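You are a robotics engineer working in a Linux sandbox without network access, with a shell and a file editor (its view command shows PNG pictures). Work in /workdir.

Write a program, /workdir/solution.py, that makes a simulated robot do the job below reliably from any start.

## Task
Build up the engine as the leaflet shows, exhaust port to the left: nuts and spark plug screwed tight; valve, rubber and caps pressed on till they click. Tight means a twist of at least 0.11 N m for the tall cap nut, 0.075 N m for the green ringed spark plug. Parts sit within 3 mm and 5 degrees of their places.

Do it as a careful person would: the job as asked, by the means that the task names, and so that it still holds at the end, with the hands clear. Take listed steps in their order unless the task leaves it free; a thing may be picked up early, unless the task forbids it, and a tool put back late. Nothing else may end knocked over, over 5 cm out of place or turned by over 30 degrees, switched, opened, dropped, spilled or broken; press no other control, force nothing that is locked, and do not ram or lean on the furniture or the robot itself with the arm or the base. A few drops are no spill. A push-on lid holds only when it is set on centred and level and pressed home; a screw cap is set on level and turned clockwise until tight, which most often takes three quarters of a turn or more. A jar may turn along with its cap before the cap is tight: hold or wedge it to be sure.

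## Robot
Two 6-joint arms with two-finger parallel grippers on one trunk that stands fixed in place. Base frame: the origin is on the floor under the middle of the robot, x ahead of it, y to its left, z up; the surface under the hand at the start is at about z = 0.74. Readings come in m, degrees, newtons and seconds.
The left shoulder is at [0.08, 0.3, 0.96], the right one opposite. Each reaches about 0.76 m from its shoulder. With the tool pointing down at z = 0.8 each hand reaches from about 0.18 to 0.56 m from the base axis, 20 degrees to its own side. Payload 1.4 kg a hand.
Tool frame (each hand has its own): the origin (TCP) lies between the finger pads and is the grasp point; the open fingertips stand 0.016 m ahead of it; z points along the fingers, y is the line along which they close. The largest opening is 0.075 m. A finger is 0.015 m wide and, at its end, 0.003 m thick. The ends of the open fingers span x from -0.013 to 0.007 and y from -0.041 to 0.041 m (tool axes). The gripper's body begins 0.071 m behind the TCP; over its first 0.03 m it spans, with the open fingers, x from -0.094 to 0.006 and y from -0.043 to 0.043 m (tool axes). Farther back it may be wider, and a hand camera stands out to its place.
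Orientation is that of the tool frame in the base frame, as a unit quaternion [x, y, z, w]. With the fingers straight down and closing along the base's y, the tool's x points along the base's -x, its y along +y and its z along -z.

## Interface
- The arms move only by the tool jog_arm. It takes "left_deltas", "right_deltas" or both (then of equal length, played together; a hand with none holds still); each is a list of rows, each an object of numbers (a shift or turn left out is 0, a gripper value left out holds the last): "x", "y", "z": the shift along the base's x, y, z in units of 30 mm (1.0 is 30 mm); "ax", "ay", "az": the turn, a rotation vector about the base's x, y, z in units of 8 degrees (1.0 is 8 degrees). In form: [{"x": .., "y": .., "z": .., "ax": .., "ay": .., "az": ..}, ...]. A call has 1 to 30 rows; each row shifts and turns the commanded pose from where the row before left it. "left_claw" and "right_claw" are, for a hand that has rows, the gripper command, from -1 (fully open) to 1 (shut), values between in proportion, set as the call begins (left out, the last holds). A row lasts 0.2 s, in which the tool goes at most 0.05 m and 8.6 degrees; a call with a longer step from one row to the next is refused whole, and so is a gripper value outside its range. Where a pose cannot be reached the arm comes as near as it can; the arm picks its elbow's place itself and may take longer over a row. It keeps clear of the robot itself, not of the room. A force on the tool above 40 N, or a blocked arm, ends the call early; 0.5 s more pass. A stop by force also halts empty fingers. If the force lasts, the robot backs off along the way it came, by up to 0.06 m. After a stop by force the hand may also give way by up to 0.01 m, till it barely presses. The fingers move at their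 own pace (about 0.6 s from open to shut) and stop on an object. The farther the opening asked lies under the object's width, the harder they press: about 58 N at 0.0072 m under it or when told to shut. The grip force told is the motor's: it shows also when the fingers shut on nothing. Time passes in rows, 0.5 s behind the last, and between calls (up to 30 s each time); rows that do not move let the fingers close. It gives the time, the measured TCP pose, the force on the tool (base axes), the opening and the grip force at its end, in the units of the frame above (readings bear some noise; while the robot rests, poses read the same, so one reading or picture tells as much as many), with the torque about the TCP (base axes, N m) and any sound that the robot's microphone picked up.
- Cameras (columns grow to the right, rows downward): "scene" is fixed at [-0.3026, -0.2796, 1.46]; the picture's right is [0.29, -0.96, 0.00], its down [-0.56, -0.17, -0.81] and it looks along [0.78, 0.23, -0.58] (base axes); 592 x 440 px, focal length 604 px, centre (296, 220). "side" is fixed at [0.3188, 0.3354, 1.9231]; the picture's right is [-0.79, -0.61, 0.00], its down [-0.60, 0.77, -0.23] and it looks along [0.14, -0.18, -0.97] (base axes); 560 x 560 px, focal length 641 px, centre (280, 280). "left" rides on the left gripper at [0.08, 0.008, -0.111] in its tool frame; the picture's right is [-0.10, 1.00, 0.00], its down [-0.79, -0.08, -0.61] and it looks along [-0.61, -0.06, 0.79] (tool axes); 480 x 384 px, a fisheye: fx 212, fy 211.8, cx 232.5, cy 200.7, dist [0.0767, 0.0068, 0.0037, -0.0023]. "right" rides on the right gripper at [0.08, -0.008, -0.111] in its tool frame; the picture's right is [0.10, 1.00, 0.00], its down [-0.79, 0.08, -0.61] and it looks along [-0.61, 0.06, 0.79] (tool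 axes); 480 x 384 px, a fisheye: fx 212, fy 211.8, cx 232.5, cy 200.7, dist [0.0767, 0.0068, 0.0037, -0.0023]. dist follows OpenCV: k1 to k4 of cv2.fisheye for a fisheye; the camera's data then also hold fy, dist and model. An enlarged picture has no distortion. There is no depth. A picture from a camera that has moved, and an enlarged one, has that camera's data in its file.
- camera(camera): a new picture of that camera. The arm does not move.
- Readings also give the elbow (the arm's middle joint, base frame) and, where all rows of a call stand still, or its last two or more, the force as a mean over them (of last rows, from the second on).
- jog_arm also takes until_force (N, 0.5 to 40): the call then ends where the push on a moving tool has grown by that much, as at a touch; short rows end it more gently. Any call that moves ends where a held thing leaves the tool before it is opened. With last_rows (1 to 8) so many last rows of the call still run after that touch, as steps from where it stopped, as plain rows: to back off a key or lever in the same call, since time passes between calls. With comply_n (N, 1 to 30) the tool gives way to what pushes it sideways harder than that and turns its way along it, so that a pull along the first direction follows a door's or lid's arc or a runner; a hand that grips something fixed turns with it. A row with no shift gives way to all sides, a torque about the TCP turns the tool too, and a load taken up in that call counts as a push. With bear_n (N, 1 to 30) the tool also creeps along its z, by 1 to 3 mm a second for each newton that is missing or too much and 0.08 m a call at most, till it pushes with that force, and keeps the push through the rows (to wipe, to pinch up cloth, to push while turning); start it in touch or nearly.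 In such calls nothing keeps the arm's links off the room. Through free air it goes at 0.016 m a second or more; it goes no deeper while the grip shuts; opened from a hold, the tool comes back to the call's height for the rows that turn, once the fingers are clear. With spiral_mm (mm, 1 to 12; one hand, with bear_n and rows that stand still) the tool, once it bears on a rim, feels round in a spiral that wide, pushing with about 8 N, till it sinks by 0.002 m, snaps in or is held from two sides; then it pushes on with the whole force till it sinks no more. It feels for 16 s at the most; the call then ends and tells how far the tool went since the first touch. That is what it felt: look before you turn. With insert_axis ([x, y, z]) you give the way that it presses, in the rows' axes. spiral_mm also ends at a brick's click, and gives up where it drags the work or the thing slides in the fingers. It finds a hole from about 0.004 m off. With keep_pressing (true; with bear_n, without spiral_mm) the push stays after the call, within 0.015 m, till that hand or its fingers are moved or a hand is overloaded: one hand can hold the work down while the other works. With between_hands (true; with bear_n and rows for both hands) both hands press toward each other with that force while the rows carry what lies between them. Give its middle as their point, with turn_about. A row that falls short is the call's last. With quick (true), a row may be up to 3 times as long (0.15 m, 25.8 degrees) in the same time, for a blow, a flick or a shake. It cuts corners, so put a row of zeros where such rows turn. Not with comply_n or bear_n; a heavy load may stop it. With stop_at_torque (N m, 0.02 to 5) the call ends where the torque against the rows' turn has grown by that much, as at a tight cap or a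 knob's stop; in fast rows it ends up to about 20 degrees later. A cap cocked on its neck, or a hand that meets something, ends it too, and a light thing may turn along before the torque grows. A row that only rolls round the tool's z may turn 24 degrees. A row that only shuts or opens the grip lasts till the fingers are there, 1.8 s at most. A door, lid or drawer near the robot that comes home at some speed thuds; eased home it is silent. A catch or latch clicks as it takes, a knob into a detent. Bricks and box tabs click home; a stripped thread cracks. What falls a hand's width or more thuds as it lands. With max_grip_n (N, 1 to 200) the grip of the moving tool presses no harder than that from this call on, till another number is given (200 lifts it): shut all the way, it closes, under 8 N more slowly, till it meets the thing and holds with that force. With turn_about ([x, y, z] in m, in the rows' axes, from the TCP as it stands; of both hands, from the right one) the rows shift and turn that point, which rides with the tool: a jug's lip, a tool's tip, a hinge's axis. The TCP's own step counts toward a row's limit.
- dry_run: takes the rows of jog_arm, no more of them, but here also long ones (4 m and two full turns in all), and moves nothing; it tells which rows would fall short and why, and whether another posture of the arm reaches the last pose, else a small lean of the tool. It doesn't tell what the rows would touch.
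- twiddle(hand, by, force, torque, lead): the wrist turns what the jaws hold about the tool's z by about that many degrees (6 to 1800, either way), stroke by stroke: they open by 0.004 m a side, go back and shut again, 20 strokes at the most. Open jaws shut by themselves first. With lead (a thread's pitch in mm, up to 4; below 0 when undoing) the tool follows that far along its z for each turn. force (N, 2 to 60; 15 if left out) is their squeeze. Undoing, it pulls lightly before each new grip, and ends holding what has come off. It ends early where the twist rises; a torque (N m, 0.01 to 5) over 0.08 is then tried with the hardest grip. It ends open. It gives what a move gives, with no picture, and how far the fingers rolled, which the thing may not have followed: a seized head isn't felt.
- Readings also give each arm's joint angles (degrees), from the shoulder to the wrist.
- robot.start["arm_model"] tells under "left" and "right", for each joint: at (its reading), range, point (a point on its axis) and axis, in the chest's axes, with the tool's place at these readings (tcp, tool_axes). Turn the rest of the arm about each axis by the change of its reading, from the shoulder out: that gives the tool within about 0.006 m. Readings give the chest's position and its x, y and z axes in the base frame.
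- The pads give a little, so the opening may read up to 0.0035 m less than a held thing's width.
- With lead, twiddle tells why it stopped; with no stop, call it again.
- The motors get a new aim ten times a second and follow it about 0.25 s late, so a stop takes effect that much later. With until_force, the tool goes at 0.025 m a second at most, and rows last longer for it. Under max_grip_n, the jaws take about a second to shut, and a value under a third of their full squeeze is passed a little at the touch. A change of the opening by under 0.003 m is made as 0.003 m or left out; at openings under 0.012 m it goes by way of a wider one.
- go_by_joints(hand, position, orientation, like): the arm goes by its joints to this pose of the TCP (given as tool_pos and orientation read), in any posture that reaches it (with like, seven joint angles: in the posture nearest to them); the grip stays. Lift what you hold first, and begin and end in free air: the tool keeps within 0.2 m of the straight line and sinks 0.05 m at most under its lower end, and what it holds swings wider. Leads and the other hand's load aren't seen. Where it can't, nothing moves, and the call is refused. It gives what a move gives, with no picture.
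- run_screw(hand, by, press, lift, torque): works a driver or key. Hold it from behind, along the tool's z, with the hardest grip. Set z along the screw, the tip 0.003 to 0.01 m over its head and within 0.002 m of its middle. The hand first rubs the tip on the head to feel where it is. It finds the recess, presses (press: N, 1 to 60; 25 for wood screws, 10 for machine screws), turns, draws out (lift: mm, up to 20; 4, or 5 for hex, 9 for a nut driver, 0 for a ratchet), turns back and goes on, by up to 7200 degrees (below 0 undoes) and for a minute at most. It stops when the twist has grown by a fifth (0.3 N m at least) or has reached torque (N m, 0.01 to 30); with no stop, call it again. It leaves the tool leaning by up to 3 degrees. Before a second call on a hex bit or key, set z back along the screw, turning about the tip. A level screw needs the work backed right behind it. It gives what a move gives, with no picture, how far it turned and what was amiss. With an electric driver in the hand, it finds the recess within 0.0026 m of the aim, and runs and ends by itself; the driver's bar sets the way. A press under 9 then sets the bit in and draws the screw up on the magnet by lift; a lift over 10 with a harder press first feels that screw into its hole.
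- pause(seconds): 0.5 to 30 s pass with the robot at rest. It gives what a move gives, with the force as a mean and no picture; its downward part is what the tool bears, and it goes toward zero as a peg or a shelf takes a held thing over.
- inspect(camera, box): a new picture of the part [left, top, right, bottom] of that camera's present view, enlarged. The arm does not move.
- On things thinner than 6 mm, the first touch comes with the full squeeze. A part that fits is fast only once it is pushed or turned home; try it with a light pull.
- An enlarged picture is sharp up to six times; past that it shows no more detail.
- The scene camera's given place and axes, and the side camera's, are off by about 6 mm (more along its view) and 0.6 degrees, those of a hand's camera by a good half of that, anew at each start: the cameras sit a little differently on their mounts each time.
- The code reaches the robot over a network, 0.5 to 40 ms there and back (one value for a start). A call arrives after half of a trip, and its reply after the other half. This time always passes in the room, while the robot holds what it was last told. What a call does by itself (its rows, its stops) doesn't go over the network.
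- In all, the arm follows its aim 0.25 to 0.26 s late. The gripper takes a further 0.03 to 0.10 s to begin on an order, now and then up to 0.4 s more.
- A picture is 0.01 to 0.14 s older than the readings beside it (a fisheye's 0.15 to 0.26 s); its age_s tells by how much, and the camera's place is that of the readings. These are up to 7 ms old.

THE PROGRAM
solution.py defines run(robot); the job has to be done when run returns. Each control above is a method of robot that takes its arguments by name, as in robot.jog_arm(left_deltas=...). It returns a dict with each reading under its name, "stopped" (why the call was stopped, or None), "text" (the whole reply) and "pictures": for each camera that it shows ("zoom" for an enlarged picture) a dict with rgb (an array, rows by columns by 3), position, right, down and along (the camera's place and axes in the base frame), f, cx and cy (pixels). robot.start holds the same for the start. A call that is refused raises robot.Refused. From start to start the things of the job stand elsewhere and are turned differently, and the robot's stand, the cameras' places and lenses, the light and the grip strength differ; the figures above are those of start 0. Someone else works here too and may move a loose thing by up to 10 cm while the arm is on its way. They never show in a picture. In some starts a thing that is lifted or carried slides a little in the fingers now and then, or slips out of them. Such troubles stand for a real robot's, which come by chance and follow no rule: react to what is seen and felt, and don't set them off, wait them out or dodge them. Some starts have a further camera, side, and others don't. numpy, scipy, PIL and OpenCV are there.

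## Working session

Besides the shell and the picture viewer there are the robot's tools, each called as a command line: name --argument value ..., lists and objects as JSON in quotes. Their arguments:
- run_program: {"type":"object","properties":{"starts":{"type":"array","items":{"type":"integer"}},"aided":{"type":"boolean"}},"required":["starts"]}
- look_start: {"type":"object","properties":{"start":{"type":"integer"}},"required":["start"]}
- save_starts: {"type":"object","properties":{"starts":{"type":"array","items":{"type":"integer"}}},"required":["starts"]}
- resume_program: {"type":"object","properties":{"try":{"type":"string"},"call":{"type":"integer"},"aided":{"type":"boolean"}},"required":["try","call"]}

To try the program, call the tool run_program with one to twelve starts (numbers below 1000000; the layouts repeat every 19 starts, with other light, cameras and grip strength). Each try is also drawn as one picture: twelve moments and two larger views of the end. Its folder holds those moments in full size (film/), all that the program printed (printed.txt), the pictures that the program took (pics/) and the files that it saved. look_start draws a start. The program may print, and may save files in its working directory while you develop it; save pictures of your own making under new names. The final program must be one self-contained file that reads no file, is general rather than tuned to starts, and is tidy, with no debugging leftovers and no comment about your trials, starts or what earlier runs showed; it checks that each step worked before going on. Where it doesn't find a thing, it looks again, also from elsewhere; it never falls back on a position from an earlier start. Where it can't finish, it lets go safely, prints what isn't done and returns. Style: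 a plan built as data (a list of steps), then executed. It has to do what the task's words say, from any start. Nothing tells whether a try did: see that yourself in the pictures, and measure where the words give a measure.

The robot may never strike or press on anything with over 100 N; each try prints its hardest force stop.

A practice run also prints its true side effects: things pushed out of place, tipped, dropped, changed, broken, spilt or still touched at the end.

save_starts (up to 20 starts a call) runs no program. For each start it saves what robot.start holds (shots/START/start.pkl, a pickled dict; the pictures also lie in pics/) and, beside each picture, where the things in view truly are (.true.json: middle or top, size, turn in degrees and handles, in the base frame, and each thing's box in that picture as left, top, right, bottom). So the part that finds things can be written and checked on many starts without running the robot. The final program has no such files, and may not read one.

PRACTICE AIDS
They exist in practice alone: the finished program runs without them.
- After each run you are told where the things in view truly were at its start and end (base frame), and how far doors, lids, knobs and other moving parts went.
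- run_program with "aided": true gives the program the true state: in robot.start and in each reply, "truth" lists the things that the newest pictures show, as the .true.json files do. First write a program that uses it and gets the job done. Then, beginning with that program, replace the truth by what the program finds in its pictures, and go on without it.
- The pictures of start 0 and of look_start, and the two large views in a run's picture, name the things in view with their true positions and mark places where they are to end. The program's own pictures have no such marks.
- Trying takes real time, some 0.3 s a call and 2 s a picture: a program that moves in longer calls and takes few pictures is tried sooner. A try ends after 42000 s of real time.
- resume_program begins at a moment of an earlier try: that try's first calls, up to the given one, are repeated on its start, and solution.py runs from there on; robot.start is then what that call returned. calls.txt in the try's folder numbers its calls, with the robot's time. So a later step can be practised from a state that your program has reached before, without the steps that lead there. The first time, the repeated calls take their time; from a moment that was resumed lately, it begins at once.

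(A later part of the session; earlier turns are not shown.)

```bash
cd /workdir; wc -l src/*.py; ls dev | head -150; df -h /workdir | tail -1
```

```text
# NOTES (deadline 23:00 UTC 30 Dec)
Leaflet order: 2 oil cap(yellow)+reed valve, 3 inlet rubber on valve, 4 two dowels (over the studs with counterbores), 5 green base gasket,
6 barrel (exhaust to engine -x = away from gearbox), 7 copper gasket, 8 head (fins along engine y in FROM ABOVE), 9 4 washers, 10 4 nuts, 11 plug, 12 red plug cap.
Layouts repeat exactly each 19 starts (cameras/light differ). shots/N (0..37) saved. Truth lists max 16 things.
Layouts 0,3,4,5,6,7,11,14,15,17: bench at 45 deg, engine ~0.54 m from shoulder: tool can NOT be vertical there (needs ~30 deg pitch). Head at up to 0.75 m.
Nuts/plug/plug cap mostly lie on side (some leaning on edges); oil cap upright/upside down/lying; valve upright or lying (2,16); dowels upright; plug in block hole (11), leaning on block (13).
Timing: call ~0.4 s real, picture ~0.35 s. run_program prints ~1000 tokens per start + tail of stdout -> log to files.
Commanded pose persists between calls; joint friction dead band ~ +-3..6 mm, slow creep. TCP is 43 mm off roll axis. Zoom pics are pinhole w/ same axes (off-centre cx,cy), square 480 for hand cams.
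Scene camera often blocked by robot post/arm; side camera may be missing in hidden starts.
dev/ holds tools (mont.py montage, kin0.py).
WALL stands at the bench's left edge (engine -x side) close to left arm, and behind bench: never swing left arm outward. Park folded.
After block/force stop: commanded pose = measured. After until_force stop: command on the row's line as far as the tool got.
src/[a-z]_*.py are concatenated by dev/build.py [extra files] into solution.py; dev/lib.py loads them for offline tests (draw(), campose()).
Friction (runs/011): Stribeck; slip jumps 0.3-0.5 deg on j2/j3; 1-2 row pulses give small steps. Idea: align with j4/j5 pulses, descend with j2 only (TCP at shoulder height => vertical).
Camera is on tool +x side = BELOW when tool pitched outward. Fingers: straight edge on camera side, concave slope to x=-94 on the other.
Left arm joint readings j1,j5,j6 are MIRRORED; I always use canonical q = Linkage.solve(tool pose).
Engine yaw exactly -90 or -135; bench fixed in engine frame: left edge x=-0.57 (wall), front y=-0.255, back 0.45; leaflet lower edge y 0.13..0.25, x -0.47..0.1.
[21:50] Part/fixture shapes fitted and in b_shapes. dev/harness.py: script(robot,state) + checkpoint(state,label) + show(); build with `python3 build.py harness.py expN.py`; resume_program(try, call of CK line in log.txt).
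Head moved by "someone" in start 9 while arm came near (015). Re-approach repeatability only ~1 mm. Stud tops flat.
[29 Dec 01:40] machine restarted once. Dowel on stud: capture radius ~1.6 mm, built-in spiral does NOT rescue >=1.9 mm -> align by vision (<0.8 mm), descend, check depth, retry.
dev/lay9.py: hard-coded layout 9 + plan() helper for physics tests. src/h_skills.py: take / line_up / insert.
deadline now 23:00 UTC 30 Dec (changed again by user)
[29 Dec] tracked command was 2.5 mm off (start offset/drift) -> anchor at start, after stops (both arms). Elbow 1.4 mm/deg when stretched. FT cannot give the lead. dev/snaps.py: Run('058').load/redo; harness SNAP=(run,n)
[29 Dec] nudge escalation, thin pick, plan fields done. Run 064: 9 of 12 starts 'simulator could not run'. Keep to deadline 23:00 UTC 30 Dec
[29 Dec 09:00] sandbox RAM 4 GB: survey peak cut 450->230 MB (12 parallel runs died). Fixed blind line_up (own camera cover). Gaskets: no skew, stopovers on rack. arm-arm margin 22 mm.
dev/t62.py (bash par.sh t62.py; ONLY=head) = offline feasibility; dev/vs.py RUN 612-638 cols scale = overlay sheet in /tmp/a.png. Resuming a resumed try diverged once (063).
[29 Dec 10:00] gearbox model refitted (false edges caused mis-lock); line_up takes wide+close; shake when stuck; watcher search unlimited; dev main continues past failed steps. ~1.2 s real per call, starts run in parallel
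[29 Dec 13:10] run 066 analysis: watcher arm creeps 3 mm (must re-read both arms); dowel tilt mirror ambiguity; strokes drift 0.4 mm each till fingers miss. dev/scr.py RUN = screw digest; . dev/seg.sh; seg START a b (066 log segment). A 12-start batch = 3 h.
   279 src/a_geometry.py
   262 src/b_shapes.py
   283 src/c_vision.py
   154 src/d_linkage.py
   513 src/e_arm.py
   187 src/f_start.py
   512 src/g_parts.py
   267 src/gr_finder.py
   166 src/gs_survey.py
   518 src/h_skills.py
    24 src/i_plan.py
   297 src/j_job.py
  3462 total
all28.sh
an3.py
an3b.py
an3c.py
an4.py
an5.py
an6.py
build.py
cal27.pkl
cal28.pkl
cal9.pkl
calib1.py
calib2.py
calib3.py
calib4.py
calib5.py
calib6.py
dig.py
drag1.py
eng.py
eng_side.pkl
engdef.py
engp2.pkl
engviews.pkl
exp1.py
exp10.py
exp11.py
exp12.py
exp13.py
exp13_gasket.py
exp14.py
exp15.py
exp16.py
exp17.py
exp18.py
exp19.py
exp2.py
exp20.py
exp21.py
exp22.py
exp23.py
exp24.py
exp25.py
exp26.py
exp27.py
exp3.py
exp4.py
exp5.py
exp6.py
exp7.py
exp8.py
exp9.py
exp_base.py
exp_d.py
grip1.py
grip2.py
grip3.py
harness.py
kin0.py
lay9.py
lib.py
main.py
mock.py
mont.py
names.py
off.py
par.sh
parts1.py
parts2.py
parts3.py
parts4.py
parts5.py
rec.py
scr.py
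seg.sh
shapes.pkl
snaps.pkl
snaps.py
sub.py
sur
sv.py
t1.py
t10.py
t11.py
t12.py
t13.py
t14.py
t15.py
t16.py
t17.py
t18.py
t19.py
t2.py
t20.py
t21.py
t22.py
t23.py
t24.py
t25.py
t26.py
t27.py
t28.py
t29.py
t3.py
t30.py
t31.py
t32.py
t33.py
t34.py
t35.py
t36.py
t37.py
t38.py
t39.py
t4.py
t40.py
t41.py
t42.py
t43.py
t44.py
t45.py
t46.py
t47.py
t48.py
t5.py
t50.py
t51.py
t52.py
t53.py
t54.py
t6.py
t60.py
t61.py
t62.py
t63.py
t7.py
t8.py
t9.py
top.py
tri.py
vs.py
/dev/vda        252G   12G   71G  14% /
```

```bash
cd /workdir; cat src/i_plan.py src/j_job.py; cat dev/main.py; cat dev/build.py
```

```text
# ---------------------------------------------------------------- the plan

# Each step puts a part on its seat, a point in the frame of the part that bears it. At each of its gates (heights
# over the seat) the part enters something: it is lined up to within its play, and lowered by a depth, or at least
# by enough; where it sticks, it is stirred under a push. The fingers take it so low over the seat, and then
# finish the work. Lengths are in mm, the push is in N.
Step = collections.namedtuple("Step", "kind bearer seat gates play depth enough push low finish")

PLAN = [
    Step(OIL_CAP, None, (140, -12, 77.8), [10.2], 0.6, 6, 1.3, 6, 0, "press"),
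    Step(VALVE, None, (86, 0, 62), [26], 0.8, 12, 6, 4, 0, "press"),
    Step(RUBBER, VALVE, (0, 0, 34), [10], 0.7, 7, 3.5, 9, 0, "press"),
    *[Step(DOWEL, None, (x, y, 87), [STUD_TOP - 87], 0.65, 7, 3, 3, 6, "drop") for x, y in STUDS[:2]],
    Step(BASE_GASKET, None, (0, 0, DECK), [STUD_TOP - DECK], 0.9, 7, 3, 2, 48, "aim"),
    Step(BARREL, None, (0, 0, 83.5), [STUD_TOP - 93.5, 48.7, 10], 1.0, 7, 3, 4, 0, "bed"),
    Step(HEAD_GASKET, None, (0, 0, 157.5), [STUD_TOP - 157.5], 0.55, 7, 3, 2, 6, "drop"),
    Step(HEAD, None, (0, 0, 159), [STUD_TOP - 159], 0.7, 7, 3, 4, 0, "bed"),
    *[Step(WASHER, None, (x, y, 171), [STUD_TOP - 171], 0.5, 4.5, 2.2, 3, 9.5, "drop") for x, y in STUDS],
    *[Step(NUT, None, (x, y, 173.5), [STUD_TOP - 173.5], 0.6, 6, 2, 3, 2, "screw") for x, y in STUDS],
    Step(PLUG, HEAD, (0, 0, 0), [12], 0.8, 6, 2, 3, 3, "screw"),
    Step(PLUG_CAP, PLUG, (0, 0, 40), [29], 0.7, 7, 3.5, 7, 0, "press"),
]


# ---------------------------------------------------------------- carrying the plan out

class Job(Fitter):
    """Does the steps of a plan, checks each, and tries again where one goes wrong."""

    def __init__(self, robot):
        super().__init__(robot)
        self.done, self.part, self.placed, self.clicks, self.clicked = 0, None, False, 0, False

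    def seat(self, step, spin=np.eye(4), height=0.0):
        """The pose of a step's part, so many mm over its seat."""
        bearer = self.engine if step.bearer is None else self.things(step.bearer)[0]
        return pose(apply(bearer.world(), np.array(step.seat) * MM) + height * MM * Z, self.engine.T[:3, :3]) @ spin

    def goal(self, step, part, arm):
        """The station at which an arm fits a part."""
        point = self.seat(step)[:3, 3]

        def extra(arm, poses):
            cost = steepness(poses) * (step.finish == "press")
            if step.kind in (DOWEL, NUT):
                cost += 1.5 * (unit(point - (poses @ arm.mount)[:, :3, 3])[:, 2] < -0.94)
            if step.finish == "screw":
                cost += np.minimum(((np.arccos(-poses[:, 2, 2]) - 36 * DEG) / (25 * DEG)) ** 2 + (poses[:, 2, 0] > 0), 1.5)
                cost += sum(0.4 * (arm.linkage.readings(about(point, rot(-Z * a)) @ poses)[1] < 3 * DEG) for a in (0.7, 1.5))
            return cost

        return Station(arm, part, self.seat(step, height=step.low), self.headroom(step), False, extra)

    def headroom(self, step):
        return (step.gates[0] - step.low) * MM + 0.02

    def moves(self, step, part):
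        return plan_moves(self.arms, part, [self.goal(step, part, arm).screen() for arm in self.arms])

    # ---- getting a part into the hand

    def renew(self, part):
        """Have a close look at a loose part, and look for it if it has gone."""
        return self.look_at(part) or self.search(part.kind, part.centre())

    def choose(self, step):
        """The part to take next, which may be one that is in the way, and the move for it."""
        if not self.loose(step.kind):
            self.search(step.kind, None if self.part is None else self.part.centre())
        parts, options = self.loose(step.kind), []
        for part in sorted(parts, key=lambda one: (one is not self.part, norm(one.centre() - self.engine.centre()))):
            options.append((self.moves(step, part)[1] if len(parts) > 1 else 0, part))
            if options[-1][0] < 2 * REGRASP_COST + 2:
                break
        part = min(options, key=lambda option: option[0])[1]
        self.part = self.renew(part)
        self.part.shunned = part.shunned
        moves, cost = self.moves(step, self.part)
        trace('plan', self.part.name, cost, describe(self, moves))
        arm = self.nearest_arm(self.part.centre())
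        if step.kind.drags.any() and (not moves or cost > 4 and norm((self.part.centre() - arm.linkage.foot)[:2]) > 0.64):
            moves = [move for move in [plan_drag(arm, self.part)] if move] or moves
            trace('drag plan', describe(self, moves))
        if moves:
            return self.part, moves[0]
        return self.clear_way(step, self.part)

    def clear_way(self, step, part):
        """A loose part that keeps the hands from another, and the move that takes it aside; else that other and None."""
        others = [body for body in self.room.bodies if isinstance(getattr(body, "kind", None), Kind)
                  and not body.fitted and body is not part and norm(body.centre() - part.centre()) < 0.2]
        for other in sorted(others, key=lambda body: norm(body.centre() - part.centre()) - body.shape.radius):
            self.room.bodies.remove(other)
            helps = self.moves(step, part)[0]
            self.room.bodies.append(other)
            if helps and plan_aside(self.arms, other):
                other = self.renew(other)
                move = plan_aside(self.arms, other)
                if move:
                    return other, move
        return part, None

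    def make_room(self, plan):
        """Take those loose parts aside that will be out of reach once the tall parts of a plan are on."""
        tall = [Body("ghost", step.kind.shape, self.seat(step)) for step in plan if step.kind.weight]
        for part in self.loose(NUT) + self.loose(WASHER) + self.loose(PLUG) + self.loose(PLUG_CAP):
            bodies, now = self.room.bodies, awkwardness(self.arms, part, part.T)
            self.room.bodies = [body for body in bodies if body not in self.things(BARREL, HEAD)] + tall
            later = awkwardness(self.arms, part, part.T)
            self.room.bodies = bodies
            trace('room', part.name, now, later)
            if later > now + 3:
                part = self.renew(part)
                move = plan_aside(self.arms, part)
                if move:
                    self.take(move, part)
                    self.put_down(move.arm, move.goal)

    def fetch(self, step):
        """Take a step's part, putting it down on the way where need be. Gives the arm and the part's spin."""
        for _ in range(8):
            part, move = self.choose(step)
            if move is None:
                self.rake(part)
                continue
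            try:
                seen = self.drag(move, part) if move.drag else self.take(move, part)
            except Trouble:
                holds = part.kind.holds
                part.shunned = part.shunned + np.exp(-np.sum((holds - holds[move.hold]) ** 2, (1, 2)) / 0.15)
                raise
            if move.drag:
                continue
            spin = self.goal(step, part, move.arm).best() if move.final and seen else None
            if spin is not None:
                return move.arm, spin
            self.put_down(move.arm, None if move.final else move.goal)
        raise Trouble(f"no hold on the {step.kind.name} serves")

    # ---- putting it on

    def put_on(self, step, arm, spin):
        """Take the load to its seat and let it go there."""
        part, gate = arm.load, step.gates[0]
        for _ in range(3):
            hold = part.T
            high = self.seat(step, spin, gate + (45 if part.kind.weight else 22))
            arm.travel(arm.postures(high @ inv(hold))[0], rest=3)
            self.examine_load(arm)
            spin = spin @ inv(part.spun_to(hold)) @ part.T
            if norm(between(hold, part.spun_to(hold)) * np.repeat([1, 0.04], 3)) < 3 * MM:
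                break
            spin = self.goal(step, part, arm).best()
            if spin is None:
                raise Trouble(f"the {part.name} has shifted in the fingers")
        way = [self.seat(step, spin, height) @ inv(part.T) for height in np.linspace(step.low, gate + 40, 4)]
        self.watched = self.watch(arm, self.seat(step, spin, gate), arm.postures(np.array(way))[0])
        trace('watched', self.watched)
        self.clicks = arm.clicks
        for gate in step.gates:
            self.insert(arm, lambda: self.seat(step, spin, gate), step, gate != step.gates[0])
        finish = {"drop": self.drop, "aim": self.aim, "bed": self.bed, "press": self.press, "screw": self.start}
        try:
            finish[step.finish](step, arm, spin)
        except Trouble as trouble:
            print(f"{part.name}: {trouble}")
        self.clicked = arm.clicks > self.clicks
        if step.finish == "press" and not self.clicked:
            if self.depth_in(arm, lambda: self.seat(step, spin, gate)) < step.enough * MM:
                raise Trouble(f"the {part.name} has not gone in")
        self.placed = True
        self.release(arm, max(self.headroom(step), HOVER))
        return arm

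    def drop(self, step, arm, spin):
        if gap(self.seat(step), arm.load.world())[2] > (step.low + 3) * MM:
            self.bring_to(arm, self.seat(step, spin), step.low * MM)

    def aim(self, step, arm, spin):
        self.bring_to(arm, self.seat(step, spin), (step.low + 2) * MM)
        self.align(arm, lambda: self.seat(step, spin, step.low - 4), 0.55 * MM, 6)

    def bed(self, step, arm, spin):
        part = arm.load
        self.bring_to(arm, self.seat(step, spin), -2 * MM)
        for force in (3, 5, 7, 9):
            self.follow_load(arm, part.world()[:3, 3])
            trace('bed', G6(self.seat(step, spin), part.world()))
            if self.standing(step, part) < 1.5 * MM:
                break
            arm.shake(part.centre(), 2 * MM, 4 * DEG, force + part.kind.weight / 2)

    def press(self, step, arm, spin):
        part = arm.load
        if gap(self.seat(step), part.world())[2] > 6 * MM:
            self.bring_to(arm, self.seat(step, spin), 2 * MM)
        arm.jaws(0, rows=3)
        for force in (12, 20, 28, 36):
            if arm.clicks > self.clicks:
                break
            arm.press(part.world()[:3, 3], force)
            trace('press', force, arm.clicks, G6(self.seat(step, spin), part.world()), said(arm.reply))

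    def start(self, step, arm, spin):
        """Set the load on its thread, and give it a first turn if there is room for that."""
        part, point = arm.load, self.seat(step)[:3, 3]
        arm.sink(part.world()[:3, 3], 3 * MM)
        arm.other.park()
        poses = np.array([about(point, rot(-Z * k * STRIDE)) @ arm.hand.T for k in range(1, 9)])
        path, room = arm.postures(poses)
        room = np.minimum(room, arm.postures(poses_of(poses[:, :3, 3] + HOVER * exit_way(poses), poses[:, :3, :3]))[1])
        able = [left > 3 * DEG and arm.clearance(q[None], arm.opening + 0.008, [part]) > 2 * MM for q, left in zip(path, room)]
        count = (able + [False]).index(False)
        trace('start', count * 7.5, G6(self.seat(step, spin), part.world()))
        if count:
            arm.follow(path[:count], rest=1, push=arm.leaning(-2 * Z, point))

    # ---- seeing that it is home

    def standing(self, step, part):
        """How high the highest point of a part's base is over its seat."""
        base = level(polygon(0.7 * part.shape.high[0], 8), 0)
        return float(apply(part.world(), base)[:, 2].max() - self.seat(step)[2, 3])

    def secure(self, step, arm):
        """See that the part which has been let go is home, and help it there if it is not."""
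        part = self.part
        spin = min(part.kind.spins, key=lambda spin: norm(gap(self.seat(step, spin), part.world())[3:]))
        for force in (25, 35, 45, 55, None):
            if not self.locate(arm, part, self.hangs(step, spin)):
                self.placed = False
                raise Trouble(f"the {part.name} is not at its seat")
            if step.finish == "screw":
                if self.screw(part, self.seat(step), THREADS[part.kind]):
                    return
                raise Trouble(f"the {part.name} is not tight")
            height = self.standing(step, part)
            trace('standing', height * 1000, self.clicked)
            if height < 2.5 * MM and (self.clicked or step.finish != "press" or force is None):
                return
            if force is not None:
                arm = self.thumb(part, force) if step.finish == "press" else self.tamp(step, part, spin)
        raise Trouble(f"the {part.name} does not go home")

    def hangs(self, step, spin):
        """The seat, and the poses in which a part may hang over it."""
        if step.finish == "screw":
            return [self.seat(step, spin @ turn(Z, a * DEG), height) for height in (6, 3, 0, 9) for a in (0, 20, 40)]
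        poses = [self.seat(step, spin, height) for height in (0, 4, 8, 11)]
        if step.kind.order == 4:
            across = self.engine.T[:3, :3] @ unit(X - Y)
            poses += [about(poses[1][:3, 3], rot(across * way * 7 * DEG)) @ self.seat(step, spin, 5.5) for way in (1, -1)]
        return poses

    def thumb(self, part, force):
        """Press on the top of a part with the fingertips."""
        top = part.shape.high[2] * Z
        arm = self.touch(part, top, PRESS_OPENINGS.get(part.kind, 0.0))
        clicks = arm.clicks
        arm.press(apply(part.world(), top), force)
        trace('thumb', force, said(arm.reply))
        self.clicked |= arm.clicks > clicks
        arm.lift(HOVER * Z, rest=3)
        return arm

    def tamp(self, step, part, spin):
        """Push a hanging part down and towards its place, with a finger on each side of the stud where it is highest."""
        seat, top = self.seat(step, spin), min(part.shape.high[2], 0.012 if part.kind is HEAD else 1)
        spots = [apply(inv(seat), self.place(x, y)) * [1, 1, 0] + top * Z for x, y in STUDS]
        spot = max((spot for spot in spots if norm(spot[:2]) < part.shape.radius), key=lambda spot: apply(part.world(), spot)[2])
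        point, out = apply(part.world(), spot), unit((apply(seat, spot) - self.place(0, 0)) * [1, 1, 0])
        arm = self.touch(part, spot, STRADDLE if part.kind is not DOWEL else 0.008, lambda poses: 2 * (poses[:, :3, 1] @ out) ** 2)
        way = (apply(seat, spot) - point) * [1, 1, 0]
        way += MM * unit(way)
        path = arm.postures(np.array([shifted(arm.hand.T, way * share) for share in np.linspace(0.2, 1, 5)]))[0]
        arm.follow(path, push=arm.leaning(-1.5 * Z, point))
        arm.play([arm.q])
        arm.lift(HOVER * Z, rest=3)
        arm.retreat()
        return arm

    # ---- the whole

    def do(self, step):
        """Do one step. Tells whether that worked."""
        self.part, self.placed, arm = None, False, self.arms[0]
        for attempt in range(ATTEMPTS):
            try:
                self.recover()
                if step.kind is BARREL and attempt < 2:
                    self.make_room(PLAN)
                if not self.placed:
                    arm = self.put_on(step, *self.fetch(step))
                    checkpoint(self, 'placed ' + step.kind.name)
                self.secure(step, arm)
            except Trouble as trouble:
                print(f"{step.kind.name}: {trouble}")
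                checkpoint(self, 'trouble')
                continue
            T, seat = self.part.world(), self.seat(step)
            middle = (seat if step.finish == "screw" else T)[:2, 3]
            self.part.place(pose((*middle, seat[2, 3]), swing(T[:3, 2], Z) @ T[:3, :3]))
            self.part.hand_over(self.engine)
            self.part.fitted = True
            return True
        return False

    def prepare(self):
        self.get_bearings()
        checkpoint(self, 'bearings')
        self.survey(self.bench_cells())
        if any(len(self.things(sort)) < sort.count for group in BIG_THINGS + SMALL_THINGS for sort in group):
            self.survey(self.bench_cells(), (0.26, 0.36))
        checkpoint(self, 'surveyed')

    def work(self, plan):
        while self.done < len(plan) and self.do(plan[self.done]):
            self.done += 1
            checkpoint(self, f'done {self.done} {plan[self.done - 1].kind.name}')
def upgrade(e):
    if not hasattr(e,'watched'): e.watched=True
    for a in e.arms:
        if not hasattr(a,'tugged'): a.tugged=np.zeros(6);a.boost=TUG
def script(robot,e):
    global STATE
    QUIET.update(['cand','found','mount'])
    if e is None:
        e=STATE=Job(robot);e.prepare()
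        print('found',[(b.name,(apply(inv(e.engine.T),b.centre())*1000).round().tolist(),round(angle(b.T[:3,2],Z)/DEG),round(float(b.merit),2)) for b in e.room.bodies[1:]])
    failed=[]
    while e.done<min(len(PLAN),LAST):
        e.work(PLAN[:LAST])
        if e.done<min(len(PLAN),LAST):
            kind=PLAN[e.done].kind;failed.append((e.done,kind.name));print('FAILED',failed)
            if kind in (BARREL,HEAD,PLUG) or len(failed)>3: break
            e.done+=1+(kind is VALVE)
    e.recover()
    for a in e.arms: a.park()
    print('END',e.done,failed)
LAST=99
ATTEMPTS=3
import sys,glob
parts=sorted(glob.glob('/workdir/src/[a-z]*_*.py'))
s=''.join(open(f).read() for f in parts)
for f in sys.argv[1:]: s+='\n'+open(f).read()
compile(s,'solution.py','exec')
open('/workdir/solution.py','w').write(s)
import subprocess;subprocess.run(["python3","/workdir/dev/names.py"])
```

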